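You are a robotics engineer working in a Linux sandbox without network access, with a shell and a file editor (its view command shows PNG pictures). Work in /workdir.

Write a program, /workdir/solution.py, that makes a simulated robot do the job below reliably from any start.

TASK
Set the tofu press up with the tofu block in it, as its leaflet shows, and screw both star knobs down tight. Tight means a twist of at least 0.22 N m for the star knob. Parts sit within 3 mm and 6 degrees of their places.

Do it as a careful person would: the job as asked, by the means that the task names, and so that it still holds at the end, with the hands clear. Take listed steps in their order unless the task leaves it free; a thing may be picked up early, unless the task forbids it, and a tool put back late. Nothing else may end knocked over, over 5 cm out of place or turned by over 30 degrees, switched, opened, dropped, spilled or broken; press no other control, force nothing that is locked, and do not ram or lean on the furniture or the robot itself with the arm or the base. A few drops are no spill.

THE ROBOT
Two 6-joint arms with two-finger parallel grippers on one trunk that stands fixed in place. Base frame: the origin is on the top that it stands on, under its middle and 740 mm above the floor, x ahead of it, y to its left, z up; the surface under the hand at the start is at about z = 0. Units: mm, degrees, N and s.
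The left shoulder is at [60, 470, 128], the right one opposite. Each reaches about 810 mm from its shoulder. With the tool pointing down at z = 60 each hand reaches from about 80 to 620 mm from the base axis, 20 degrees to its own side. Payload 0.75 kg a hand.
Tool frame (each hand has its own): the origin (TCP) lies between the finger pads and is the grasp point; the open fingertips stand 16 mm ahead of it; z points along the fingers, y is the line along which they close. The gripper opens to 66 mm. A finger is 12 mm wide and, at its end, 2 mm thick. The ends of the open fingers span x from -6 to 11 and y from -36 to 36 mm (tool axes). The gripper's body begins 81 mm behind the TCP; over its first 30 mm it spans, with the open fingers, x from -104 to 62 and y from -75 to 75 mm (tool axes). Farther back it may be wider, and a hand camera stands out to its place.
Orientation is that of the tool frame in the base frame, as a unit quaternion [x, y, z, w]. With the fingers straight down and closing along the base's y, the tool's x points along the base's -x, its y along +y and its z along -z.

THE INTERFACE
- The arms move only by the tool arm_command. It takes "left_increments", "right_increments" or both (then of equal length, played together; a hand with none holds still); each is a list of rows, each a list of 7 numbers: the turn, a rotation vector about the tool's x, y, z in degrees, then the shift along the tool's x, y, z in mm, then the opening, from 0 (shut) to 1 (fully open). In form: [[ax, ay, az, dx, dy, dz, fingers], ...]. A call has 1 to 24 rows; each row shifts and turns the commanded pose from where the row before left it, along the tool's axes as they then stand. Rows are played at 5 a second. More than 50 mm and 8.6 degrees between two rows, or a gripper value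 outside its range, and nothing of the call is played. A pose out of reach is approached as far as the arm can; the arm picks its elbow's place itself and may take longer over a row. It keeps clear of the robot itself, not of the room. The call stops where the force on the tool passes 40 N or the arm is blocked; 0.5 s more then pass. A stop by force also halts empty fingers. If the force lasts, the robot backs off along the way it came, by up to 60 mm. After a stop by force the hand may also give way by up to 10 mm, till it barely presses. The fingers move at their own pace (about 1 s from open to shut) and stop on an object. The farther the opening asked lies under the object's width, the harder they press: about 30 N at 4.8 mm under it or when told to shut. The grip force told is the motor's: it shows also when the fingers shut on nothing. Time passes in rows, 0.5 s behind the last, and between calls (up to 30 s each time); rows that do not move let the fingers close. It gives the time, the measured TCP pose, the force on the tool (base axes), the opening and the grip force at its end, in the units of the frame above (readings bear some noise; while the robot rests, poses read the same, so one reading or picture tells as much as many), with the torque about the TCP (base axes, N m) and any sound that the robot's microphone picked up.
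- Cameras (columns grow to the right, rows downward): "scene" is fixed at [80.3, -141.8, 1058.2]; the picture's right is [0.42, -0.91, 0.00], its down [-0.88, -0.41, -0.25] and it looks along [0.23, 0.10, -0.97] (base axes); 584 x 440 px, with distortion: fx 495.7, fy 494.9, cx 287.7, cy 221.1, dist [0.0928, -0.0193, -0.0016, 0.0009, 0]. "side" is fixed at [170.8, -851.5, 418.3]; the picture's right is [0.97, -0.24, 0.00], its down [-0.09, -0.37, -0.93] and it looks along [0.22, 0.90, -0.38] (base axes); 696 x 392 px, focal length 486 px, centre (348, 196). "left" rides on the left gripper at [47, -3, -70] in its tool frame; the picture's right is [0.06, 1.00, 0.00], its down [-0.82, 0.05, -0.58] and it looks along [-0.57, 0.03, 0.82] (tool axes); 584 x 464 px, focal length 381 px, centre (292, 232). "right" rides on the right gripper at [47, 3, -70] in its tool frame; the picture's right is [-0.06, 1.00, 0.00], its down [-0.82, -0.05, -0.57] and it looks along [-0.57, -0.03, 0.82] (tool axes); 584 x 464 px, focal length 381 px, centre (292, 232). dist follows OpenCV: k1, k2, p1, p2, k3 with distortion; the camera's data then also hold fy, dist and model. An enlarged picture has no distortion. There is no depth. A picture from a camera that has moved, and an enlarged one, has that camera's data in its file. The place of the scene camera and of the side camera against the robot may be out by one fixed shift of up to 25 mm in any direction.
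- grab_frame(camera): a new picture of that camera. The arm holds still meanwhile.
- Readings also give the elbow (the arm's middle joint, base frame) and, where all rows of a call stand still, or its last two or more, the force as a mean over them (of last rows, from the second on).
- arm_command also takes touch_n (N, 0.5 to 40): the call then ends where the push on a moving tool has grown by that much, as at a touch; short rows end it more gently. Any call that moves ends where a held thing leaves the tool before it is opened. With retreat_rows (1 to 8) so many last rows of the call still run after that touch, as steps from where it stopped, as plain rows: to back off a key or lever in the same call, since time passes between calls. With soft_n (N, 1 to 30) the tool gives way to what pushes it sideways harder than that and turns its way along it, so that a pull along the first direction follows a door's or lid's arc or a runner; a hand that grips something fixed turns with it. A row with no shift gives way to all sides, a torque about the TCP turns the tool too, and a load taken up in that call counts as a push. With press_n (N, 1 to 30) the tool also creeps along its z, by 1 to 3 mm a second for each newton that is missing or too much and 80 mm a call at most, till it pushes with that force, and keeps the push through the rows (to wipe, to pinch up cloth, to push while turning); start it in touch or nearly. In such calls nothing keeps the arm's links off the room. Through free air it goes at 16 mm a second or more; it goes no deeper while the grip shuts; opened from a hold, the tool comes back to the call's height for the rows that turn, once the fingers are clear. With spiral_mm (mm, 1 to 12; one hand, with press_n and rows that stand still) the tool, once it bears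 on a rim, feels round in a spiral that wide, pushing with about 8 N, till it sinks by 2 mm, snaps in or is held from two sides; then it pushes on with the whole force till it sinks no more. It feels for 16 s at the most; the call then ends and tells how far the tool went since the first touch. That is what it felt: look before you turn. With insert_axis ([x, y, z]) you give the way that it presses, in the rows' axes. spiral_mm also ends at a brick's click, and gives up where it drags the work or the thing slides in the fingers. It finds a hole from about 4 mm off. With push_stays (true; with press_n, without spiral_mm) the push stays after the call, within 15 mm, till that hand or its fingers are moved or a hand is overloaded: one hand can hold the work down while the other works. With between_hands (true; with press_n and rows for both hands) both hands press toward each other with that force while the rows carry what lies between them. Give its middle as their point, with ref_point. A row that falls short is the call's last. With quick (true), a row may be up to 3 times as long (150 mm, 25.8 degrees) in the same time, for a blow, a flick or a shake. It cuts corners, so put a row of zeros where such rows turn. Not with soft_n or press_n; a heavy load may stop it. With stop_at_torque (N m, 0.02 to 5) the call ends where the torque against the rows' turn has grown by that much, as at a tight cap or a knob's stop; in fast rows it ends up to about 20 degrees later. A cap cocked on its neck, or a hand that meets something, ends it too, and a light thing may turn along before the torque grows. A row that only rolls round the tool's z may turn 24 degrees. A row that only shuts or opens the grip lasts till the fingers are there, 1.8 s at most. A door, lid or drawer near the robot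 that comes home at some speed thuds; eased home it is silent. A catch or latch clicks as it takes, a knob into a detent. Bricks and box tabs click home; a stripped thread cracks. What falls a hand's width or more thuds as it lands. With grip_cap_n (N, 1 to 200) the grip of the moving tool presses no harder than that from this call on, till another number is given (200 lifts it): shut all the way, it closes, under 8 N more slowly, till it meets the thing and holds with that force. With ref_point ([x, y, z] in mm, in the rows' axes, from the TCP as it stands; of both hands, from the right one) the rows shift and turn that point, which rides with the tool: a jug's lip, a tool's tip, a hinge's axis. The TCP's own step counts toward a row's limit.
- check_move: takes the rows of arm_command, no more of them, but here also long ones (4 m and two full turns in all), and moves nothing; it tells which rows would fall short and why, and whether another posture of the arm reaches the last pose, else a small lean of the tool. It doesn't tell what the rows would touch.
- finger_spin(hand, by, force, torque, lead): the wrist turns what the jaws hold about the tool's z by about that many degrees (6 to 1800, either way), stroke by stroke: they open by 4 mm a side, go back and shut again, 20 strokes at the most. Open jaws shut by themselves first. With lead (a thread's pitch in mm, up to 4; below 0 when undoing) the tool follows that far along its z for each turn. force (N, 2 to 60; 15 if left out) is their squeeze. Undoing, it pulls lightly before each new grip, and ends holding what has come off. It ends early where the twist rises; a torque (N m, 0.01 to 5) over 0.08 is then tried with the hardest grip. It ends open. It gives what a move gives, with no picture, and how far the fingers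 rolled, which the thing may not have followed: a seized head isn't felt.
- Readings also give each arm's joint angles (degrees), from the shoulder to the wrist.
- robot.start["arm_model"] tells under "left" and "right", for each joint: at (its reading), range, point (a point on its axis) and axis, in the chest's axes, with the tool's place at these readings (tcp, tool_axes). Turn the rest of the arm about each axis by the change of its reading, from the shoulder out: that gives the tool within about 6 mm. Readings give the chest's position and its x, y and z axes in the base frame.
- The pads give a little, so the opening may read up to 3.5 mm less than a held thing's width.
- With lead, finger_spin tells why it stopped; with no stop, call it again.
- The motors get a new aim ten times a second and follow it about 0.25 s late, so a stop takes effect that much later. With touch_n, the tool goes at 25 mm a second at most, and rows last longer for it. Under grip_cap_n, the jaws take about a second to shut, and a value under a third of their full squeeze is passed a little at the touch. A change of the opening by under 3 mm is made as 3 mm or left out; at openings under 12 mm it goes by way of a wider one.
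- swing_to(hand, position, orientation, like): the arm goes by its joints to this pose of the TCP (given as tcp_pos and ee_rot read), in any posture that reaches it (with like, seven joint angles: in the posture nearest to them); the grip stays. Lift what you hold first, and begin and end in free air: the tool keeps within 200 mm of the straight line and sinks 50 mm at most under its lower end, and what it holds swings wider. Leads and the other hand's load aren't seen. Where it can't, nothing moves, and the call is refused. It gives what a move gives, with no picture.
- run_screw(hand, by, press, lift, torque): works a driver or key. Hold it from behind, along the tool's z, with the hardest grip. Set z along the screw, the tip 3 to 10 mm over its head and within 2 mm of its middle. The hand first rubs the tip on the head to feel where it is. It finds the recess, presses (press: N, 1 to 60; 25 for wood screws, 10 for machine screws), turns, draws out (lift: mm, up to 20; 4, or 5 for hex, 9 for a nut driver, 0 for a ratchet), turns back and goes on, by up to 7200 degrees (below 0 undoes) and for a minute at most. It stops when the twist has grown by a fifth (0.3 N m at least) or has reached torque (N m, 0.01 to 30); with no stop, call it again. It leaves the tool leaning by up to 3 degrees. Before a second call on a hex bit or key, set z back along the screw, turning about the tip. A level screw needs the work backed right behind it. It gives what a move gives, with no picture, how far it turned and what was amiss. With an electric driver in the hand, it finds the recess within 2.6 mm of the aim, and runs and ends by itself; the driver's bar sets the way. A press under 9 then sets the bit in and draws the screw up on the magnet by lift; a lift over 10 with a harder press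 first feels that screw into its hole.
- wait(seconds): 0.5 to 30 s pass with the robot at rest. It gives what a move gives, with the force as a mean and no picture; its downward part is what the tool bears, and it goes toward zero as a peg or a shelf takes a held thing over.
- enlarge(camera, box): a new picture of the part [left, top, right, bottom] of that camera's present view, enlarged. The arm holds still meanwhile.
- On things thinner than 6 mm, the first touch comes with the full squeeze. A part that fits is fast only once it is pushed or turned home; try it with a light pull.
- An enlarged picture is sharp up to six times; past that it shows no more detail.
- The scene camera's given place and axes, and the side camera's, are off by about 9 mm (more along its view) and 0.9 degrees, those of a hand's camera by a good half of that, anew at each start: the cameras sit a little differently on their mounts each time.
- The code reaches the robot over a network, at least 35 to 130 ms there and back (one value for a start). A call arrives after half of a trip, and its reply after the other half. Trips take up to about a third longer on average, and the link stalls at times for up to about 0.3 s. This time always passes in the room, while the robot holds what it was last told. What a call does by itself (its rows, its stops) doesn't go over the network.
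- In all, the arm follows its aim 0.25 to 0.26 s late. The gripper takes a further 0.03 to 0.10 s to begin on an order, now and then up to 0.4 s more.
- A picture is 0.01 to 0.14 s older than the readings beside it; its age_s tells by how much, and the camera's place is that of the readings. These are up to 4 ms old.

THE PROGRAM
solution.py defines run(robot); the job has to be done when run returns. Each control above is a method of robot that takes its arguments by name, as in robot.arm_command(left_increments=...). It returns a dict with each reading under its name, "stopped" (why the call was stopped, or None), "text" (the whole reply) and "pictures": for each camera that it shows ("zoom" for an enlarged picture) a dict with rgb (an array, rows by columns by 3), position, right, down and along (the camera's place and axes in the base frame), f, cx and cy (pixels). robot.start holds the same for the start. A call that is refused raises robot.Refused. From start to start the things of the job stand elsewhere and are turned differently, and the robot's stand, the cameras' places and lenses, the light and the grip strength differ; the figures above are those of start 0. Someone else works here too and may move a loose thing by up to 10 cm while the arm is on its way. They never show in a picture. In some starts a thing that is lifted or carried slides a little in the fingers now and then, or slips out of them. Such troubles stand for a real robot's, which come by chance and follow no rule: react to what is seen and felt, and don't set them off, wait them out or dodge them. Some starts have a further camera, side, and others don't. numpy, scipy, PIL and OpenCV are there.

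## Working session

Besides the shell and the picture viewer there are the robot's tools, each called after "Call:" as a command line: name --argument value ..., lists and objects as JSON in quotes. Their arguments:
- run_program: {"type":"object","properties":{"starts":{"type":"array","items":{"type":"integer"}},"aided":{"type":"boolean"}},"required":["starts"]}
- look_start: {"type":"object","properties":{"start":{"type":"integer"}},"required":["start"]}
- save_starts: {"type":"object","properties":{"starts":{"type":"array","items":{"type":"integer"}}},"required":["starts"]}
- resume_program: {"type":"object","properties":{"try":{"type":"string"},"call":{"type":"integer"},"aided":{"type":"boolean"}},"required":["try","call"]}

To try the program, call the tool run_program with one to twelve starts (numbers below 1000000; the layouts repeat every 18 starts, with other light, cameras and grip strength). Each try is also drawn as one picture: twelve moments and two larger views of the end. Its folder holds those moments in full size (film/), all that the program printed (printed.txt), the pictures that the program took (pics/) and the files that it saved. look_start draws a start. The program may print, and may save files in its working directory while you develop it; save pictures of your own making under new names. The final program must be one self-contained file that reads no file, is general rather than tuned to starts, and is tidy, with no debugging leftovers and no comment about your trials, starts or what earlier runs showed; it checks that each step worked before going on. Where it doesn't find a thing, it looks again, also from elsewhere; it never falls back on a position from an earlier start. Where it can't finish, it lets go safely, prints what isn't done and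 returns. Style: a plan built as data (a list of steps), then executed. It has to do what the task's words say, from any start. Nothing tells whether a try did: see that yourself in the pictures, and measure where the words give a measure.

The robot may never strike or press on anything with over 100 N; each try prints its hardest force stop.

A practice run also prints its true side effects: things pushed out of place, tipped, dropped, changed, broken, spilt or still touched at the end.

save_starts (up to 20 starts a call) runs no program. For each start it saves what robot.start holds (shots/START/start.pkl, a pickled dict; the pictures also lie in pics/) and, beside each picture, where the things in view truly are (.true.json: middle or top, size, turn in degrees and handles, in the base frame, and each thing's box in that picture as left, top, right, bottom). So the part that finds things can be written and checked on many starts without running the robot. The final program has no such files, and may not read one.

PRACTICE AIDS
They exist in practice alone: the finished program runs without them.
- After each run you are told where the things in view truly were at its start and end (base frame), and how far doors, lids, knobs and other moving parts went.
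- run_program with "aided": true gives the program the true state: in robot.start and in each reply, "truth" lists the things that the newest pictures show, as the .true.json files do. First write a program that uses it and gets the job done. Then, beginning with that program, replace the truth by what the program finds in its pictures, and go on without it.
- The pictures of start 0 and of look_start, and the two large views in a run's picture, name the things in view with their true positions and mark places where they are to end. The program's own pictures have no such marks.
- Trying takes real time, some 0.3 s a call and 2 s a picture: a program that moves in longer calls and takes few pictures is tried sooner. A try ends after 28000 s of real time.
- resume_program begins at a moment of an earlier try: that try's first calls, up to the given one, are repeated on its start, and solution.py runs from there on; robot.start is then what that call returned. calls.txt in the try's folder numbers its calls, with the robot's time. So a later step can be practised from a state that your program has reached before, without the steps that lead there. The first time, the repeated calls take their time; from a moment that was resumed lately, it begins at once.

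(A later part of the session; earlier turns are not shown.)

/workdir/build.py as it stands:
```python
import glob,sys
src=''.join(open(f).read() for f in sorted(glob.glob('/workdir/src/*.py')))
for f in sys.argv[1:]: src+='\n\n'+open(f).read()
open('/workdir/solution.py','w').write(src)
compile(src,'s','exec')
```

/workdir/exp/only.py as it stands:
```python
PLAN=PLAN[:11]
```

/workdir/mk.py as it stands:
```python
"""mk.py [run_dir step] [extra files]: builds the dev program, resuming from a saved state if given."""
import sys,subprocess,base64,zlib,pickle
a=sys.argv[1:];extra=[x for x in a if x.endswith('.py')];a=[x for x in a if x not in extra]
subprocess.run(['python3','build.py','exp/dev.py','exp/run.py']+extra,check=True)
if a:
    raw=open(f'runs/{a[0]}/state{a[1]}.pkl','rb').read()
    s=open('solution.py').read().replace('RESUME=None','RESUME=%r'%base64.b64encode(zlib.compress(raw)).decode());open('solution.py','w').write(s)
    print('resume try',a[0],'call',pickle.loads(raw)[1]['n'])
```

Call:
resume_program --try "051_start45" --call 619 --aided true

```text
start 45: the program ran to its end; ended at 857 s after 100 calls; force stops 0; side effects: none; picture: runs/053_start45/film.png
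truly, at the start (base frame, mm): press base middle [333.0, 94.0, 66.0], turned 93.0 degrees; drip pan middle [342.0, 300.0, 11.0], turned -90.0 degrees; draining grid middle [116.0, 195.0, 19.0], turned 64.0 degrees; tofu block middle [273.0, 468.0, 25.0], turned -97.0 degrees; pressing board middle [360.0, -215.0, 17.0], turned -97.0 degrees; steel collar middle [14.0, -196.0, 4.0], turned 104.0 degrees; spacer sleeve middle [239.0, -118.0, 12.0], turned 136.0 degrees; steel collar middle [209.0, -62.0, 4.0], turned 87.0 degrees; spacer sleeve middle [127.0, 80.0, 12.0], turned -124.0 degrees; star knob middle [264.0, -401.0, 11.0], turned -154.0 degrees; star knob middle [223.0, -285.0, 11.0], turned 42.0 degrees; tofu press leaflet middle [534.0, 48.0, 133.0], turned -90.0 degrees; tofu dish middle [273.0, 468.0, 5.0], turned -97.0 degrees
truly, at the end (base frame, mm): press base middle [330.0, 93.0, 66.0], turned 91.0 degrees; drip pan middle [329.0, 93.0, 31.0], turned -89.0 degrees; draining grid middle [330.0, 94.0, 43.0], turned 91.0 degrees; tofu block middle [331.0, 94.0, 53.0], turned 91.0 degrees; pressing board middle [331.0, 94.0, 91.0], turned -89.0 degrees; steel collar middle [327.0, 183.0, 92.0], turned 103.0 degrees; spacer sleeve middle [333.0, 3.0, 108.0], turned 143.0 degrees; steel collar middle [332.0, 4.0, 92.0], turned 121.0 degrees; spacer sleeve middle [328.0, 182.0, 108.0], turned -115.0 degrees; star knob middle [332.0, 3.0, 132.0], turned -51.0 degrees; star knob middle [223.0, -285.0, 11.0], turned 42.0 degrees; tofu press leaflet middle [534.0, 48.0, 133.0], turned -90.0 degrees; juice glass middle [297.0, -740.0, 43.0], turned -90.0 degrees; salt pot middle [207.0, -740.0, 21.0], turned -90.0 degrees; oil cruet middle [317.0,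 -840.0, 46.0], turned -90.0 degrees
```

```bash
cd /workdir && cat > kt <<'E'
#!/bin/bash
grep "turned\|== \|stroke\|Setback\|NOTE\|pull\|felt" runs/$1/fits.txt | sed 's/  */ /g; s/other \([^ ]*\) [^ ]* z / o\1 z/; s/sle[0-9]* //g; s/np.float64(\(-\?[0-9]*\.[0-9]\)[0-9e-]*)/\1/g; s/# turned /T/; s/False/F/; s/\([0-9]\.[0-9][0-9]\)[0-9]*/\1/g; s/base //; s/# NOTE //; s/None//; s/\[ /[/g; s/ \]/]/g' | cut -c1-${2:-130} | awk '/pull/{printf "(%s %s)",$3,$4;next}/^after|^T/{printf "%s ",$0;next}{print}'
sed 's/ *$//' runs/$1/printed.txt | grep -A12 Traceback | grep -v '^ *[~^]*$' | cut -c1-200
E
chmod +x kt; ./kt 053_start45; python3 mk.py 051_start48 10 exp/only.py
```

```text
# == 10 run the first knob down to its sleeve call 620 cpu 1
# stroke left 216.0 lean -0.0
after [-1.05 -1.64 -1.05] [2.2 -4.2 2.7]  T216 F -0.0  o0.4 z127.1 [332.16 92.11] -87.8 boa74 kno127 kno0 open [-0.83 -0.74 -1.04] [-0.6 1.5 -0.4]
after [-0.51 -1.33 -0.38] [-1.2 3.3 1.8]  T215 F -0.02  o0.4 z126.4 [332.25 91.93] -88.0 boa74 kno126 kno0 open [-0.39 -0.54 -1.36] [-1.9 2.9 -0.8]
after [-3.08 -3.16 -1.08] [-4.3 6.1 0.5]  T216 F -0.02  o0.0 z125.9 [332.32 92.21] -87.9 boa74 kno125 kno0 open [-2.57 -2.67 -1.37] [0.3 -0.8 1.7]
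after [-2.41 -3.53 -0.57] [-2.2 2.6 0.1]  T216 F -0.04  o0.5 z124.7 [331.4 91.97] -88.4 boa74 kno124 kno0 open [-2.49 -2.43 -0.77] [-2.6 4.5 -2.]
after [-1.31 -1.52 -1.16] [-1.6 1.5 0.2]  T216 F -0.05  o1.1 z124.0 [331.05 91.8] -88.6 boa74 kno124 kno0 open [-0.9 -1.13 -1.55] [0.1 -1.1 2.]
after [-1.77 -2.79 -1.66] [2. -2.2 12.6]  T216 F -0.05  o0.1 z123.2 [330.68 91.44] -88.9 boa74 kno123 kno0 open [-1.46 -2.72 -5.93] [-1.5 2.9 0.1]
after [-1.46 -2.1 -0.97] [-0.8 0. 0.6]  T216 F -0.04  o0.7 z122.4 [330.17 91.34] -89.1 boa74 kno122 kno0 open [-0.76 -2.02 -1.03] [1.3 -2.4 0.8]
after [-1.09 -1.34 -1.45] [1.6 -3.1 12.3]  T216 F -0.08  o-0.7 z121.7 [329.92 91.35] -89.1 boa74 kno121 kno0 open [0.44 -0.58 -7.91] [-2.5 4.1 -0.3]
resume try 051_start48 call 614
```

Call:
resume_program --try "051_start48" --call 614 --aided true

```text
start 48: the program ran to its end; ended at 981 s after 272 calls; force stops 0; side effects: none; picture: runs/054_start48/film.png
truly, at the start (base frame, mm): press base middle [373.0, -27.0, 66.0], turned 179.0 degrees; drip pan middle [408.0, 230.0, 11.0], turned -15.0 degrees; draining grid middle [163.0, 209.0, 19.0], turned -108.0 degrees; tofu block middle [248.0, 422.0, 25.0], turned -90.0 degrees; pressing board middle [258.0, -328.0, 17.0], turned 55.0 degrees; steel collar middle [423.0, -317.0, 4.0], turned 90.0 degrees; spacer sleeve middle [180.0, 64.0, 12.0], turned 35.0 degrees; steel collar middle [430.0, -173.0, 4.0], turned 19.0 degrees; spacer sleeve middle [230.0, -3.0, 12.0], turned -105.0 degrees; star knob middle [164.0, -16.0, 11.0], turned 110.0 degrees; star knob middle [214.0, -110.0, 11.0], turned -126.0 degrees; tofu press leaflet middle [622.0, 105.0, 133.0], turned -87.0 degrees; tofu dish middle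 [248.0, 422.0, 5.0], turned -90.0 degrees
truly, at the end (base frame, mm): press base middle [376.0, -34.0, 66.0], turned 175.0 degrees; drip pan middle [375.0, -34.0, 31.0], turned -5.0 degrees; draining grid middle [376.0, -34.0, 43.0], turned 175.0 degrees; tofu block middle [376.0, -35.0, 53.0], turned 175.0 degrees; pressing board middle [376.0, -34.0, 91.0], turned -4.0 degrees; steel collar middle [287.0, -27.0, 92.0], turned 129.0 degrees; spacer sleeve middle [465.0, -42.0, 108.0], turned 32.0 degrees; steel collar middle [465.0, -41.0, 92.0], turned -13.0 degrees; spacer sleeve middle [287.0, -27.0, 108.0], turned -157.0 degrees; star knob middle [466.0, -41.0, 132.0], turned 76.0 degrees; star knob middle [214.0, -110.0, 11.0], turned -126.0 degrees; tofu press leaflet middle [622.0, 105.0, 133.0], turned -87.0 degrees; tofu dish middle [248.0, 422.0, 5.0], turned -90.0 degrees
```

```bash
cd /workdir; ./kt 054_start48 | sed 's/open.*//; s/boa74//' | awk 'NR<4||NR%2'
```

```text
# == 10 run the first knob down to its sleeve call 615 cpu 1
# stroke right 72.0 lean 18.00
after [-2.86 2.06 -0.64] [-3.5 -6.1 -0.7]  T72 F -0.03  o0.6 z126.6 [374.5 -25.39] -0.8  kno127 kno0 
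after [-2.87 1.75 -0.37] [-2.9 -3.5 0.3]  T71 F -0.13  o0.5 z126.3 [375.25 -26.33] -1.5  kno127 kno0 
after [-1.42 -0.64 -0.24] [-2.2 -3.3 -0.4]  T72 F -0.09  o-0.2 z125.9 [375.48 -26.78] -1.7  kno126 kno0 
after [-2.15 1.93 -0.3] [-4.5 -6.7 -2.8]  T72 F 0.03  o0.2 z125.5 [376.11 -28.79] -2.7  kno126 kno0 
after [-0.83 0.65 -0.71] [-4.9 -6.8 -4.5]  T72 F 0.06  o-0.1 z125.0 [376.61 -29.8] -3.1  kno125 kno0 
after [-1.12 1.02 -0.22] [-5.9 -7.8 -4.]  T72 F 0.07  o-0.1 z124.7 [376.98 -30.44] -3.0  kno125 kno0 
after [-2.84 1.76 -0.64] [-4. -6.7 -0.7]  T72 F 0.05  o-0.1 z124.2 [376.97 -30.82] -3.2  kno124 kno0 
after [-1.65 1.45 -0.61] [-3.6 -4.2 -0.1]  T71 F -0.1  o0.2 z123.7 [377.13 -31.07] -3.5  kno124 kno0 
after [-2.4 1.57 -0.58] [-2.1 -4.7 -0.3]  T72 F -0.15  o0.0 z123.2 [377.15 -31.01] -3.5  kno123 kno0 
# Setback: the fingers missed the star knob
after [-2.05 2.2 -0.61] [-7. -9.2 0.5]  T72 F 0.03  o0.2 z122.6 [377.45 -30.92] -4.6  kno123 kno0 
after [-1.44 1.74 -0.93] [-8.1 -9.4 -2.1]  T73 F 0.13  o0.5 z122.2 [377.8 -31.06] -4.5  kno122 kno0 
after [-1.13 1.8 -0.86] [-9.6 -11.4 0.3]  T72 F 0.07  o0.3 z121.7 [377.97 -31.22] -4.8  kno122 kno0 
after [-1.3 1.68 -0.6] [-8.2 -10.2 -0.5]  T73 F 0.06  o0.7 z121.2 [378. -31.59] -4.8  kno121 kno0 
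```

```bash
cd /workdir; grep -B4 -m1 "fingers missed" runs/054_start48/fits.txt | sed 's/  */ /g' | cut -c1-170; n=$(grep -B4 -m1 "fingers missed" runs/054_start48/fits.txt | grep -o "fit[0-9]*" | tail -1); echo $n; awk '{d=$2-p; p=$2; if($4=="arm_command") printf "%s:%.1f ",$1,d; else printf "%s ", substr($4,1,1)}' runs/054_start48/calls.txt | grep -o " 76[0-9]:.* 81[0-9]:" | cut -c1-700
```

```text
# turned 73 False 0.08 other 0.7 298.1 z 123.0 base [377.26 -31.71] -3.9 boa74 sle96 sle96 kno123 kno0
# NOTE open [-5.03 6.25 -0.61] [-2.4 -1.9 -0.6]
fit039 right pressing board ok sh 0.84 n 57 sur 0.2 rot [-0.02 -0. -0.1 ] pos [ 0.44 -0.29 -0.31] TRUE-est [-2. -1. 1.] tilt 0
fit040 right star knob ok sh 0.83 n 251 sur 0.6 rot [-0.51 0. -0.24] pos [ 0.13 -0.08 -0.15] TRUE-est [-2. -2. -0.] tilt 0
# Setback: the fingers missed the star knob
fit040
 760:0.8 761:1.5 762:3.0 763:1.6 764:2.6 g e 767:1.2 768:0.8 769:0.8 770:0.8 771:0.8 772:1.6 773:3.0 774:1.4 775:2.6 g e 778:1.1 779:0.8 780:0.8 781:0.8 782:0.8 783:1.6 784:2.5 785:1.6 786:2.6 g e 789:1.0 790:0.8 791:1.6 792:2.6 793:1.4 794:2.6 g e 797:1.0 798:0.8 799:0.8 800:0.8 801:0.8 802:1.6 803:1.5 804:1.2 805:1.8 806:1.4 807:5.0 g e e g 812:5.1 813:0.8 g e 816:1.9 817:1.2 818:0.8 819:
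```

```bash
cd /workdir && ls && wc -l src/*.py && cat mk.py final.py
```

```text
build.py
cal.py
cal2.py
cal3.py
devlib.py
dims.py
dims2.py
ed.py
ev.py
exp
final.py
fing.py
fit1.py
kl
kt
lg
mk.py
mont.py
old
pics
plan_test.py
replay1.py
runs
shots
smoke.py
solution.py
src
start0
t1.py
t2.py
t3.py
t4.py
t5.py
t6.py
tmp
tools_list.py
tools_mont.py
tools_reach.py
   113 src/a_geometry.py
   130 src/b_shapes.py
   341 src/c_vision.py
   181 src/d_parts.py
   189 src/e_belief.py
   253 src/f_rig.py
   119 src/g_survey.py
   268 src/h_handler.py
   179 src/i_job.py
   187 src/j_knobs.py
    84 src/k_plan.py
  2044 total
"""mk.py [run_dir step] [extra files]: builds the dev program, resuming from a saved state if given."""
import sys,subprocess,base64,zlib,pickle
a=sys.argv[1:];extra=[x for x in a if x.endswith('.py')];a=[x for x in a if x not in extra]
subprocess.run(['python3','build.py','exp/dev.py','exp/run.py']+extra,check=True)
if a:
    raw=open(f'runs/{a[0]}/state{a[1]}.pkl','rb').read()
    s=open('solution.py').read().replace('RESUME=None','RESUME=%r'%base64.b64encode(zlib.compress(raw)).decode());open('solution.py','w').write(s)
    print('resume try',a[0],'call',pickle.loads(raw)[1]['n'])
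"""Builds the clean solution.py: the sources without the development notes."""
import ast,glob,re
src=''.join(open(f).read() for f in sorted(glob.glob('/workdir/src/*.py')))
drop=set()
for n in ast.walk(ast.parse(src)):
    if isinstance(n,ast.Expr) and isinstance(n.value,ast.Call) and isinstance(n.value.func,ast.Attribute) and n.value.func.attr in('note','trace'):
        drop|=set(range(n.lineno-1,n.end_lineno))
src='\n'.join(l for i,l in enumerate(src.split('\n')) if i not in drop)
src=re.sub(r'\n{4,}','\n\n\n',src)
src=re.sub(r'([^\n])\n(# -{20,})',r'\1\n\n\n\2',src)
compile(src,'s','exec');open('/workdir/solution.py','w').write(src)
print(len(src.split('\n')),'lines')
```

```bash
cd /workdir && cat src/a_geometry.py src/b_shapes.py src/c_vision.py
```

```text
import contextlib
import functools
import itertools
from collections import namedtuple

import cv2
import numpy as np
from scipy.spatial import ConvexHull
from scipy.spatial.transform import Rotation

X, Y, Z = np.eye(3)
DEG = np.pi / 180


# ---------------------------------------------------------------- geometry

def unit(v):
    v = np.asarray(v, float)
    return v / np.maximum(np.linalg.norm(v, axis=-1, keepdims=True), 1e-9)


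def norm(v):
    return float(np.linalg.norm(v))


def turn(vector):
    """Rotation matrix of a rotation vector in radians."""
    return Rotation.from_rotvec(vector).as_matrix()


def turn_of(matrix):
    return Rotation.from_matrix(matrix).as_rotvec()


def frame(rot=None, pos=(0, 0, 0)):
    out = np.eye(4)
    if rot is not None:
        out[:3, :3] = rot
    out[:3, 3] = pos
    return out


def flat(x, y, yaw=0.0, z=0.0):
    return frame(turn(Z * yaw), (x, y, z))


def inverse(pose):
    return frame(pose[:3, :3].T, -pose[:3, :3].T @ pose[:3, 3])


def apply(pose, points):
    return np.asarray(points, float) @ pose[:3, :3].T + pose[:3, 3]


def moved(pose, step):
    """The pose turned about its own origin by step[:3] and shifted by step[3:], in world axes."""
    return frame(turn(step[:3]) @ pose[:3, :3], pose[:3, 3] + step[3:])


def step_between(start, end):
    return np.r_[turn_of(end[:3, :3] @ start[:3, :3].T), end[:3, 3] - start[:3, 3]]


def shifted(pose, shift):
    return frame(pose[:3, :3], pose[:3, 3] + shift)


def turned_about(pose, vector, point):
    rot = turn(vector)
    return frame(rot, point - rot @ point) @ pose


def lever(arm):
    """Carries a step (turn, shift) from one point of a rigid thing to the point that lies arm farther."""
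    out = np.eye(6)
    out[3:, :3] = np.cross(np.eye(3), arm).T
    return out


def yaw_of(pose):
    return float(np.arctan2(pose[1, 0], pose[0, 0]))


def tilt_of(pose):
    return float(np.arccos(np.clip(pose[2, 2], -1, 1)))


def wrap(angle, period=2 * np.pi):
    return (angle + period / 2) % period - period / 2


def heading(angle):
    return np.array([np.cos(angle), np.sin(angle), 0.0])


def bearing(start, end):
    return float(np.arctan2(end[1] - start[1], end[0] - start[0]))


def pointing_down(facing, lean=0.0):
    """Axes of a tool whose camera looks toward the heading facing, and whose fingers lean that way."""
    return turn(Z * facing) @ np.diag([-1.0, 1, -1]) @ turn(-Y * lean)


def spread(tilt, yaw, across, height):
    """Covariance of a pose from its standard deviations in degrees and mm."""
    return np.diag(np.square([tilt * DEG, tilt * DEG, yaw * DEG, across, across, height]) + 1e-12)




def cheapest(options, default=None):
    return min(options, key=lambda option: option[0], default=default)
# ---------------------------------------------------------------- shapes

ANY, WOOD, GREEN, BRIGHT, DARK = range(5)


class Shape:
    """A rigid thing as points along its rounded edges, and as convex solids that hide and block."""

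    def __init__(self):
        self.rows = np.zeros((0, 16))
        self.solids, self.corners = [], np.zeros((0, 3))

    def cloud(self):
        """Points on the surface, about 5 mm apart along the edges, for finding clearances."""
        points = np.vstack([self.rows[:, :3] + self.rows[:, 12:13] * unit(self.rows[:, 6:9] + self.rows[:, 9:12]),
                            self.corners])
        return points[np.unique(np.round(points / 5), axis=0, return_index=True)[1]]

    def bounds(self):
        return self.cloud.min(0), self.cloud.max(0)

    def looks(self):
        return sorted(set(self.rows[:, 13]) - {ANY})

    def edge(self, points, tangent, face_a, face_b, radius, look, spacing, crease=True):
        rows = np.zeros((len(points), 16))
        rows[:, 0:3], rows[:, 3:6], rows[:, 6:9], rows[:, 9:12] = points, tangent, face_a, face_b
        rows[:, 12:] = radius, look, spacing, crease
        self.rows = np.vstack([self.rows, rows])

    def line(self, start, end, face_a, face_b, radius, look, crease=True, spacing=1.5, weight=1.0):
        start, end = np.asarray(start, float), np.asarray(end, float)
        count = int(norm(end - start) / spacing)
        if count:
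            along = (np.arange(count)[:, None] + 0.5) / count
            self.edge(start + along * (end - start), unit(end - start), face_a, face_b, radius, look,
                      spacing * weight, crease)

    def rim(self, points, normals, z, up, radius, look, spacing, crease=True):
        """A level edge along an outline; up is 1 where the level face looks up, -1 where it looks down."""
        self.edge(points - radius * normals + Z * (z - up * radius), np.cross(Z, normals), Z * up, normals,
                  radius, look, spacing, crease)

    def block(self, size, z0, z1, corner=0.0, bevel=0.0, at=(0, 0), look=ANY, edges="tbv", hollow=False, solid=True):
        """An upright block with rounded corners; edges picks its top, bottom and vertical ones."""
        half = np.array([size[0] / 2 - corner, size[1] / 2 - corner, 0])
        middle = np.array([at[0], at[1], 0.0])
        spacing = 1.5 if half.any() else 0.6
        points, normals = [], []
        for k in range(4):
            out, onward = heading(k * np.pi / 2), heading((k + 1) * np.pi / 2)
            pivot = middle + half * (out + onward)
            length = 2 * abs(half @ onward)
            for s in np.arange(2.0, length - 1.9, spacing):
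                points.append(pivot + corner * out - s * onward)
                normals.append(out)
            count = int(corner * np.pi / 2 / spacing) if corner > 2.5 else 0
            for a in (k + (np.arange(count) + 0.5) / max(count, 1)) * np.pi / 2:
                points.append(pivot + corner * heading(a))
                normals.append(heading(a))
            if "v" in edges:
                self.line(pivot + Z * (z0 + bevel + 0.5), pivot + Z * (z1 - bevel - 0.5), out, onward, corner, look,
                          crease=corner < 2.5, spacing=spacing)
        points, normals = np.array(points), np.array(normals) * (-1 if hollow else 1)
        if "t" in edges:
            self.rim(points, normals, z1, 1, bevel, look, spacing)
        if "b" in edges:
            self.rim(points, normals, z0, -1, bevel, look, spacing)
        if solid and not hollow:
            self.solid(size, z0, z1, corner, 0.3 * bevel + 0.15, at)

    def lathe(self, profile, at=(0, 0), look=ANY, spacing=0.5):
        """A turned surface through (radius, z) points, listed with the material on the left."""
        profile, middle = np.array(profile, float), np.array([at[0], at[1], 0.0])
        faces = unit(np.diff(profile, axis=0))[:, ::-1] * [1, -1]
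        for (radius, z), before, after in zip(profile[1:-1], faces[:-1], faces[1:]):
            count = int(2 * np.pi * radius / spacing)
            out = np.array([heading(a) for a in np.arange(count) * 2 * np.pi / count])
            self.edge(middle + radius * out + z * Z, np.cross(Z, out), before[0] * out + before[1] * Z,
                      after[0] * out + after[1] * Z, 0, look, spacing)
        for (radius, z0), (_, z1), face in zip(profile[:-1], profile[1:], faces):
            for k in range(4 if face[0] > 0.999 else 0):
                self.line(middle + Z * (z0 + 0.3), middle + Z * (z1 - 0.3), heading(k * np.pi / 2),
                          heading((k + 1) * np.pi / 2), radius, look, crease=False, spacing=spacing)

    def solid(self, size, z0, z1, corner=0.0, inset=0.15, at=(0, 0)):
        count = 4 if corner < 0.3 else 8 if corner < 0.4 * min(size) else 24
        sides = np.array([heading(a) for a in np.arange(count) * 2 * np.pi / count])
        reach = np.abs(sides[:, :2]) @ (np.array(size) / 2 - corner) + corner + sides[:, :2] @ np.array(at, float)
        self.solids.append((np.vstack([sides, Z, -Z]), np.r_[reach, z1, -z0] - inset))

    def hull(self, points):
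        planes = np.unique(ConvexHull(points).equations.round(4), axis=0)
        self.solids.append((planes[:, :3], -planes[:, 3]))
        self.corners = np.vstack([self.corners, points])

    def box(self, xs, ys, zs):
        self.hull(list(itertools.product(xs, ys, zs)))

    def distance(self, points, within):
        """A lower bound of the least distance from the points, or within where that is less."""
        low, high = self.bounds
        points = points[np.all((points > low - within - 3) & (points < high + within + 3), axis=1)]
        if not len(points):
            return within
        return min([within] + [float((points @ normals.T - reach).max(1).min()) for normals, reach in self.solids])


def hidden(points, eye, solids):
    """Which of the points cannot be seen from eye; all are given in the solids' frame."""
    out = np.zeros(len(points), bool)
    rays = eye - points
    for normals, reach in solids:
        room = reach - points @ normals.T
        rate = rays @ normals.T
        rate[np.abs(rate) < 1e-9] = 1e-9
        when = room / rate
        out |= np.where(rate < 0, when, 0).max(1).clip(0.002) < np.where(rate > 0, when, 1).min(1).clip(None, 1)
    return out




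def clearance(body, other, within=30.0):
    there = inverse(other.pose) @ body.pose
    return min(other.shape.distance(apply(there, body.shape.cloud), within),
               body.shape.distance(apply(inverse(there), other.shape.cloud), within))
# ---------------------------------------------------------------- fitting shapes to pictures

class Body:
    """A shape at a pose."""

    def __init__(self, shape, pose):
        self.shape, self.pose = shape, pose


def camera_pose(picture):
    axes = np.column_stack([picture["right"], picture["down"], picture["along"]])
    left, _, right = np.linalg.svd(axes)
    return frame(left @ right, picture["position"])


def table_tint(rgb):
    """Colour of the nearly grey pixels, which are mostly table, scaled to a mean of one."""
    pixels = rgb[::4, ::4].reshape(-1, 3).astype(np.float32)
    level = pixels.mean(1)
    grey = (level > 70) & (level < 215) & (np.ptp(pixels, axis=1) < 0.33 * level)
    if grey.sum() < 50:
        return np.ones(3, np.float32)
    return np.median(pixels[grey] / level[grey, None], axis=0)


class Lens:
    """How a camera, which is anything with a pose, maps the room to pixels."""

    def __init__(self, eye, f, centre, size):
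        self.eye, self.f, self.centre, self.size = eye, f, centre, size

    def project(self, points):
        local = apply(inverse(self.eye.pose), points)
        return self.f * local[..., :2] / np.maximum(local[..., 2:], 1.0) + self.centre

    def rays(self, pixels):
        flat_rays = (np.asarray(pixels, float) - self.centre) / self.f
        return np.concatenate([flat_rays, np.ones_like(flat_rays[..., :1])], -1) @ self.eye.pose[:3, :3].T

    def on_level(self, pixels, z):
        rays, origin = self.rays(pixels), self.eye.pose[:3, 3]
        return origin + rays * (z - origin[2]) / np.minimum(rays[..., 2:], -1e-3)

    def inside(self, pixels, margin=0.0):
        return np.all((pixels >= margin) & (pixels <= self.size - 1 - margin), axis=-1)


class View(Lens):
    """A picture without distortion, white balanced, and the camera that took it."""

    def __init__(self, picture, eye):
        rgb = np.ascontiguousarray(picture["rgb"])
        super().__init__(eye, float(picture["f"]), np.array([picture["cx"], picture["cy"]], float) - 0.5,
                         np.array(rgb.shape[1::-1]))
        if picture.get("dist") is not None and np.any(picture["dist"]):
            cx, cy = self.centre
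            lens = np.array([[self.f, 0, cx], [0, picture.get("fy", self.f), cy], [0, 0, 1]])
            rgb = cv2.undistort(rgb, lens, np.array(picture["dist"], float), None,
                                np.array([[self.f, 0, cx], [0, self.f, cy], [0, 0, 1]]))
        self.tint = table_tint(rgb)
        self.rgb = rgb.astype(np.float32) / self.tint.astype(np.float32)
        red, green, blue = cv2.split(self.rgb)
        self.grey = (red + green + blue) / 3
        self.channels = cv2.merge([self.grey, 0.7 * (red - blue), 0.9 * (green - (red + blue) / 2)])
        self.smooth = cv2.GaussianBlur(self.channels, (0, 0), 0.8)
        self.cache = {}

    def mask(self, look):
        """How much each pixel looks like a material, from 0 to 1."""
        if look not in self.cache:
            red, green, blue = cv2.split(cv2.GaussianBlur(self.rgb, (0, 0), 0.8))
            grey = (red + green + blue) / 3
            if look == WOOD:
                value = np.minimum(((red - blue) / (grey + 20) - 0.3) / 0.2, (red - green) / (grey + 20) / 0.1)
            elif look == GREEN:
                value = ((green - np.maximum(red, blue)) / (grey + 20) - 0.1) / 0.15
            elif look == BRIGHT:
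                value = (np.minimum(green, blue * 1.2) - 90) / 140
            else:
                value = (105 - np.maximum(np.maximum(red, green), blue)) / 45
            self.cache[look] = value.clip(0, 1)
        return self.cache[look]

    def response(self, look, blur):
        """For 16 outward directions, how near each pixel lies to such an edge; also the maps' pixel size."""
        if (look, blur) not in self.cache:
            cell = max(1, int(blur / 1.5))
            angles = np.arange(16) * np.pi / 8

            def shrink(image):
                return cv2.GaussianBlur(image, (0, 0), blur)[::cell, ::cell]

            if look == ANY:
                smooth = cv2.GaussianBlur(self.channels, (0, 0), 1.2)
                gx, gy = (cv2.Sobel(smooth, cv2.CV_32F, 1 - k, k, scale=1 / 8) for k in (0, 1))
                xx, yy, xy = (gx * gx).sum(2), (gy * gy).sum(2), (gx * gy).sum(2)
                weight = 1 / (xx + yy + 16) * np.sqrt(blur / 2 + 0.5)
                cos, sin = shrink((xx - yy) * weight), shrink(2 * xy * weight)
                maps = [cos * np.cos(2 * a) + sin * np.sin(2 * a) for a in angles]
            else:
                smooth = shrink(self.mask(look)) * (2.5 * blur / cell)
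                gx, gy = (cv2.Sobel(smooth, cv2.CV_32F, 1 - k, k, scale=1 / 8) for k in (0, 1))
                maps = [-gx * np.cos(a) - gy * np.sin(a) for a in angles]
            maps = np.pad(np.array(maps, np.float32).clip(0, 1), ((0, 0), (1, 1), (1, 1)), constant_values=0.1)
            self.cache[look, blur] = maps, cell
        return self.cache[look, blur]


class Outline:
    """The edge points of a body that a view should show, with their pixels and how these move with the body."""

    def __init__(self, view, body, others=(), pitch=6.0):
        rows, eye = body.shape.rows, apply(inverse(body.pose), view.eye.pose[:3, 3])
        sight = eye - rows[:, 0:3]
        distance = np.linalg.norm(sight, axis=1)
        sight = sight / distance[:, None]
        facing_a, facing_b = (sight * rows[:, 6:9]).sum(1), (sight * rows[:, 9:12]).sum(1)
        border = facing_a * facing_b < 0
        crease = (facing_a > 0.12) & (facing_b > 0.12) & (rows[:, 15] > 0)
        across = np.cross(rows[:, 3:6], sight)
        share = (rows[:, 14] * np.linalg.norm(across, axis=1) * view.f / distance / pitch).clip(0, 1) * (border | crease)
        keep = np.diff(np.floor(np.r_[0.5, np.cumsum(share) + 0.5])) > 0
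        rows, border, across = rows[keep], border[keep], unit(across[keep])
        middle = unit(rows[:, 6:9] + rows[:, 9:12])
        across *= np.where((across * middle).sum(1) < 0, -1, 1)[:, None]
        local = rows[:, 0:3] + rows[:, 12:13] * np.where(border[:, None], across, middle)
        points = apply(body.pose, local)
        pixels = view.project(points)
        keep = view.inside(pixels, 4) & (apply(inverse(view.eye.pose), points)[:, 2] > 20)
        for other in (body, *others):
            back = inverse(other.pose)
            keep[keep] = ~hidden(apply(back, points[keep]), apply(back, view.eye.pose[:3, 3]), other.shape.solids)
        self.view, self.body = view, body
        self.points, self.pixels, self.rows = points[keep], pixels[keep], rows[keep]
        self.border = border[keep]
        self.looks = np.where(self.border, self.rows[:, 13], ANY).astype(int)
        for other in others:
            alike, back = np.flatnonzero(np.isin(self.looks, other.shape.looks)), inverse(other.pose)
            if len(alike):
                beyond = 2 * apply(body.pose, (local - 2 * across)[keep][alike]) - view.eye.pose[:3, 3]
                self.looks[alike[hidden(apply(back, beyond), apply(back, view.eye.pose[:3, 3]), other.shape.solids)]] = ANY
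        seen = apply(inverse(view.eye.pose), self.points)
        gain = np.zeros((len(seen), 2, 3))
        gain[:, 0, 0] = gain[:, 1, 1] = 1
        gain[:, :, 2] = -seen[:, :2] / seen[:, 2:]
        self.gain = (gain * (view.f / seen[:, 2])[:, None, None]) @ view.eye.pose[:3, :3].T
        tangent, outward = (np.einsum("nij,nj->ni", self.gain, v @ body.pose[:3, :3].T)
                            for v in (self.rows[:, 3:6], across[keep]))
        self.tangents = unit(tangent)
        self.normals = self.tangents[:, ::-1] * [1, -1]
        self.normals *= np.where((self.normals * outward).sum(1) < 0, -1, 1)[:, None]

    def __len__(self):
        return len(self.points)

    def motion(self):
        """Pixel shift of each point for a small step of the body."""
        arm = (self.points - self.body.pose[:3, 3])[:, None, :]
        return np.concatenate([np.cross(arm, self.gain), self.gain], axis=2)

    def blur(self, reach):
        """How many mm a point that lies reach from the body's origin would stay uncertain after a fit."""
        jacobian = np.einsum("ni,nij->nj", self.normals, self.motion()) / ([reach] * 3 + [1] * 3)
        return float(np.sqrt(np.trace(np.linalg.inv(jacobian.T @ jacobian / 4 + np.eye(6) / 25))))

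    def measure(self, reach):
        """Finds up to four edges across each point: their offsets in pixels and their strengths."""
        span = max(reach, 9) + 2
        steps = np.arange(-span, span + 1, dtype=np.float32)
        spots = [((self.pixels + side * self.tangents)[:, None] + steps[:, None] * self.normals[:, None])
                 .astype(np.float32) for side in (0.0, -2.0, 2.0)]
        profile = sum(cv2.remap(self.view.smooth, s, None, cv2.INTER_CUBIC, borderMode=cv2.BORDER_REPLICATE)
                      for s in spots) / 3
        slope = np.linalg.norm(profile[:, 2:] - profile[:, :-2], axis=2) / 2
        grain = 2.0 + 2.5 * np.percentile(slope, 35, axis=1, keepdims=True).clip(0, 3)
        before, here, after = slope[:, :-2], slope[:, 1:-1], slope[:, 2:]
        peaks = np.where((here > before) & (here >= after) & (np.abs(steps[2:-2]) <= reach), here, 0)
        strengths = peaks ** 2 / (peaks ** 2 + grain ** 2) * np.sqrt(peaks / (here.max(1, keepdims=True) + 1e-6))
        self.telling = np.zeros(len(self), bool)
        for look in {WOOD, GREEN, DARK} & set(self.looks):
            material = cv2.remap(self.view.mask(look), spots[0], None, cv2.INTER_LINEAR, borderMode=cv2.BORDER_REPLICATE)
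            drop = (material[:, :-4] - material[:, 4:]).clip(0, 0.6) / 0.6
            telling = (self.looks == look) & (drop.max(1) > 0.6)
            strengths[telling] = (drop * (0.3 + strengths) * (peaks > 0))[telling].clip(0, 1)
            self.telling |= telling
        best = np.argsort(-strengths, axis=1)[:, :4]
        bend = np.minimum(before - 2 * here + after, -1e-6)
        self.offsets = np.take_along_axis(steps[2:-2] + (0.5 * (before - after) / bend).clip(-0.5, 0.5), best, 1)
        self.strengths = np.take_along_axis(strengths, best, 1)

    def agreement(self, within=1.5):
        """For each point, whether the picture has an edge there."""
        self.measure(int(within) + 2)
        return ((np.abs(self.offsets) < within) & (self.strengths > 0.2)).any(1)


def search(body, views, others, cov, blurs, seed=0):
    """Moves the body, by about as much as cov allows, to where its outlines best meet the pictures' edges."""
    random = np.random.default_rng(seed)
    start, information = body.pose, np.linalg.inv(cov)
    for blur in blurs:
        outlines = [o for o in (Outline(view, body, others, 8) for view in views) if len(o)]
        count = sum(map(len, outlines))
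        if count < 8:
            return
        thin = count // 200 + 1
        groups = []
        for o in outlines:
            bins = np.round(np.arctan2(o.normals[:, 1], o.normals[:, 0]) * 8 / np.pi).astype(int) % 16
            jacobian = o.motion()
            for look in {ANY, *o.looks}:
                pick = np.flatnonzero((o.looks == look) | (look == ANY))[::thin]
                maps, cell = o.view.response(look, blur)
                weight = min(1.0, 4 / blur) if look == ANY else 1.0
                groups.append((maps, bins[pick, None], o.pixels[pick] / cell + 1.5, jacobian[pick] / cell, weight))
        total = sum(len(g[1]) * g[4] for g in groups)
        mean, so_far = np.zeros(6), step_between(start, body.pose)
        for _ in range(5):
            steps = random.standard_normal((600, 6)) @ np.linalg.cholesky(cov + 1e-14 * np.eye(6)).T + mean
            steps[0] = mean
            scores = -0.003 * (((steps + so_far) @ information) * (steps + so_far)).sum(1)
            for maps, bins, pixels, jacobian, weight in groups:
                spots = (pixels[:, :, None] + jacobian @ steps.T).astype(np.int32)
                scores += maps[bins, spots[:, 1].clip(0, maps.shape[1] - 1),
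                               spots[:, 0].clip(0, maps.shape[2] - 1)].sum(0) * weight / total
            elite = steps[np.argsort(-scores)[:30]]
            mean = elite[:10].mean(0)
            cov = 0.15 * cov + 1.2 * (elite - mean).T @ (elite - mean) / len(elite)
        body.pose = moved(body.pose, mean)
        cov = 2 * cov + 0.004 * np.linalg.inv(information)


def refine(body, views, others, expected, cov, widths):
    """Fits the body to the edges near its outlines and gives the covariance that is left."""
    normal = prior = np.linalg.inv(cov)
    for width in widths:
        outlines = [o for o in (Outline(view, body, others) for view in views) if len(o)]
        if not outlines:
            break
        for o in outlines:
            o.measure(int(2.5 * width) + 1)
        jacobian = np.vstack([np.einsum("ni,nij->nj", o.normals, o.motion()) for o in outlines])
        offsets, strengths = np.vstack([o.offsets for o in outlines]), np.vstack([o.strengths for o in outlines])
        trust = np.concatenate([np.where(o.telling, 1.0, np.where(o.border, 1.0, 0.4) * min(1.0, 1.5 / width))
                                for o in outlines])[:, None] / np.clip(width, 2, 3) ** 2
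        pull, step = prior @ step_between(body.pose, expected), np.zeros(6)
        for _ in range(6):
            likely = strengths * np.exp(-0.5 * ((offsets - (jacobian @ step)[:, None]) / width) ** 2)
            weights = likely / (likely.sum(1, keepdims=True) + 0.15) * trust
            normal = prior + jacobian.T @ (jacobian * weights.sum(1)[:, None])
            step = np.linalg.solve(normal, pull + jacobian.T @ (weights * offsets).sum(1))
        body.pose = moved(body.pose, step)
    return np.linalg.inv(normal)


def support(body, views, others):
    """The share of the outline points that lie on an edge, and how many points there are."""
    outlines = [Outline(view, body, others) for view in views]
    hits = np.concatenate([np.zeros(0, bool)] + [o.agreement() for o in outlines if len(o)])
    return (float(hits.mean()) if len(hits) else 0.0), len(hits)


class Fit:
    """The best match of a shape to the views, given where it is expected and how surely; near narrows the search."""

    def __init__(self, shape, expected, cov, views, others=(), tries=2, near=None):
        self.expected, self.prior, near = expected, cov, cov if near is None else near
        self.pose, self.cov, self.share, self.count, self.surprise = expected, cov, 0.0, 0, 0.0
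        outlines = [o for o in (Outline(view, Body(shape, expected), others, 12) for view in views) if len(o)]
        if not outlines:
            return
        motion = np.vstack([o.motion() for o in outlines])
        best = -np.inf

        def doubt(spread_of_pose):
            return np.sqrt(np.einsum("nij,jk,nik->n", motion, spread_of_pose, motion).mean() / 2)

        scopes = [None] * int(min(doubt(cov), doubt(near)) < 12) + [cov] * int(doubt(cov) < 0.8 * doubt(near)) + [near] * tries
        for seed, scope in enumerate(scopes):
            body = Body(shape, expected)
            if scope is not None:
                blurs = [blur for blur in (24, 12, 6) if doubt(scope) > 0.9 * blur] + [3]
                search(body, views, others, 2 * scope, blurs[seed == len(scopes) - 1:] or blurs, seed)
            fitted = refine(body, views, others, expected, cov, (4, 2.5, 1.5, 1.0))
            share, count = support(body, views, others)
            step = step_between(expected, body.pose)
            surprise = float(step @ np.linalg.solve(cov, step))
            merit = share * count / (count + 15) - 0.003 * surprise
            if merit > best:
                best, self.pose, self.cov = merit, body.pose, fitted
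                self.share, self.count, self.surprise = share, count, surprise
            if self.share > 0.8 and self.surprise < 15:
                break


def sightings(view, look, level, outline, angles, cell, area, count):
    """Poses at which a level outline of this look shows best in the view, as (score, pose), the best first."""
    border = np.array(list(itertools.product((0, view.size[0]), (0, view.size[1]))))
    corners = view.on_level(border, level)[:, :2]
    low, high = np.maximum(corners.min(0), area[0]), np.minimum(corners.max(0), area[1])
    if np.any(high - low < 20 * cell):
        return []
    xs, ys = np.meshgrid(*(np.arange(a, b, cell) for a, b in zip(low, high)))
    pixels = view.project(np.dstack([xs, ys, np.full_like(xs, level)])).astype(np.float32)
    material = 1 - np.log(view.grey.clip(0) + 25) / 2 if look == ANY else view.mask(look)
    chart = cv2.remap(material.astype(np.float32), pixels, None, cv2.INTER_LINEAR, borderMode=cv2.BORDER_REPLICATE)
    chart = cv2.GaussianBlur(chart, (0, 0), 1.1)
    slopes = [cv2.Sobel(chart, cv2.CV_32F, 1 - k, k, scale=1 / 8) for k in (0, 1)]
    weight = view.inside(pixels, 3) / np.sqrt(slopes[0] ** 2 + slopes[1] ** 2 + 0.035 ** 2)
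    slopes = [(slope * weight).astype(np.float32) for slope in slopes]
    points, normals = outline
    half = int(np.linalg.norm(points, axis=1).max() / cell) + 2
    best, best_angle = np.full(chart.shape, -1.0), np.zeros(chart.shape)
    for angle in angles:
        rot = turn(Z * angle)[:2, :2]
        spots = np.round(points @ rot.T / cell).astype(int) + half
        score = 0
        for slope, inward in zip(slopes, -rot @ normals.T):
            kernel = np.zeros((2 * half + 1, 2 * half + 1), np.float32)
            np.add.at(kernel, (spots[:, 1], spots[:, 0]), inward / len(points))
            score = score + cv2.filter2D(slope, -1, kernel, borderType=cv2.BORDER_CONSTANT)
        best_angle[score > best] = angle
        best = np.maximum(best, score)
    found = []
    for _ in range(count):
        at = np.unravel_index(best.argmax(), best.shape)
        found.append((float(best[at]), flat(xs[at], ys[at], best_angle[at], level)))
        best[np.hypot(xs - xs[at], ys - ys[at]) < 18] = -1
    return found


def oblong(length, width):
    """Points along the sides of a rectangle, with their outward normals."""
    sides = [((s, k * width / 2), (0, k)) for s in np.arange(2 - length / 2, length / 2 - 1) for k in (1, -1)]
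    sides += [((k * length / 2, s), (k, 0)) for s in np.arange(2 - width / 2, width / 2 - 1) for k in (1, -1)]
    return np.array(sides, float).swapaxes(0, 1)


def circle(radius):
    normals = np.array([heading(a)[:2] for a in np.arange(48) * np.pi / 24])
    return radius * normals, normals
```

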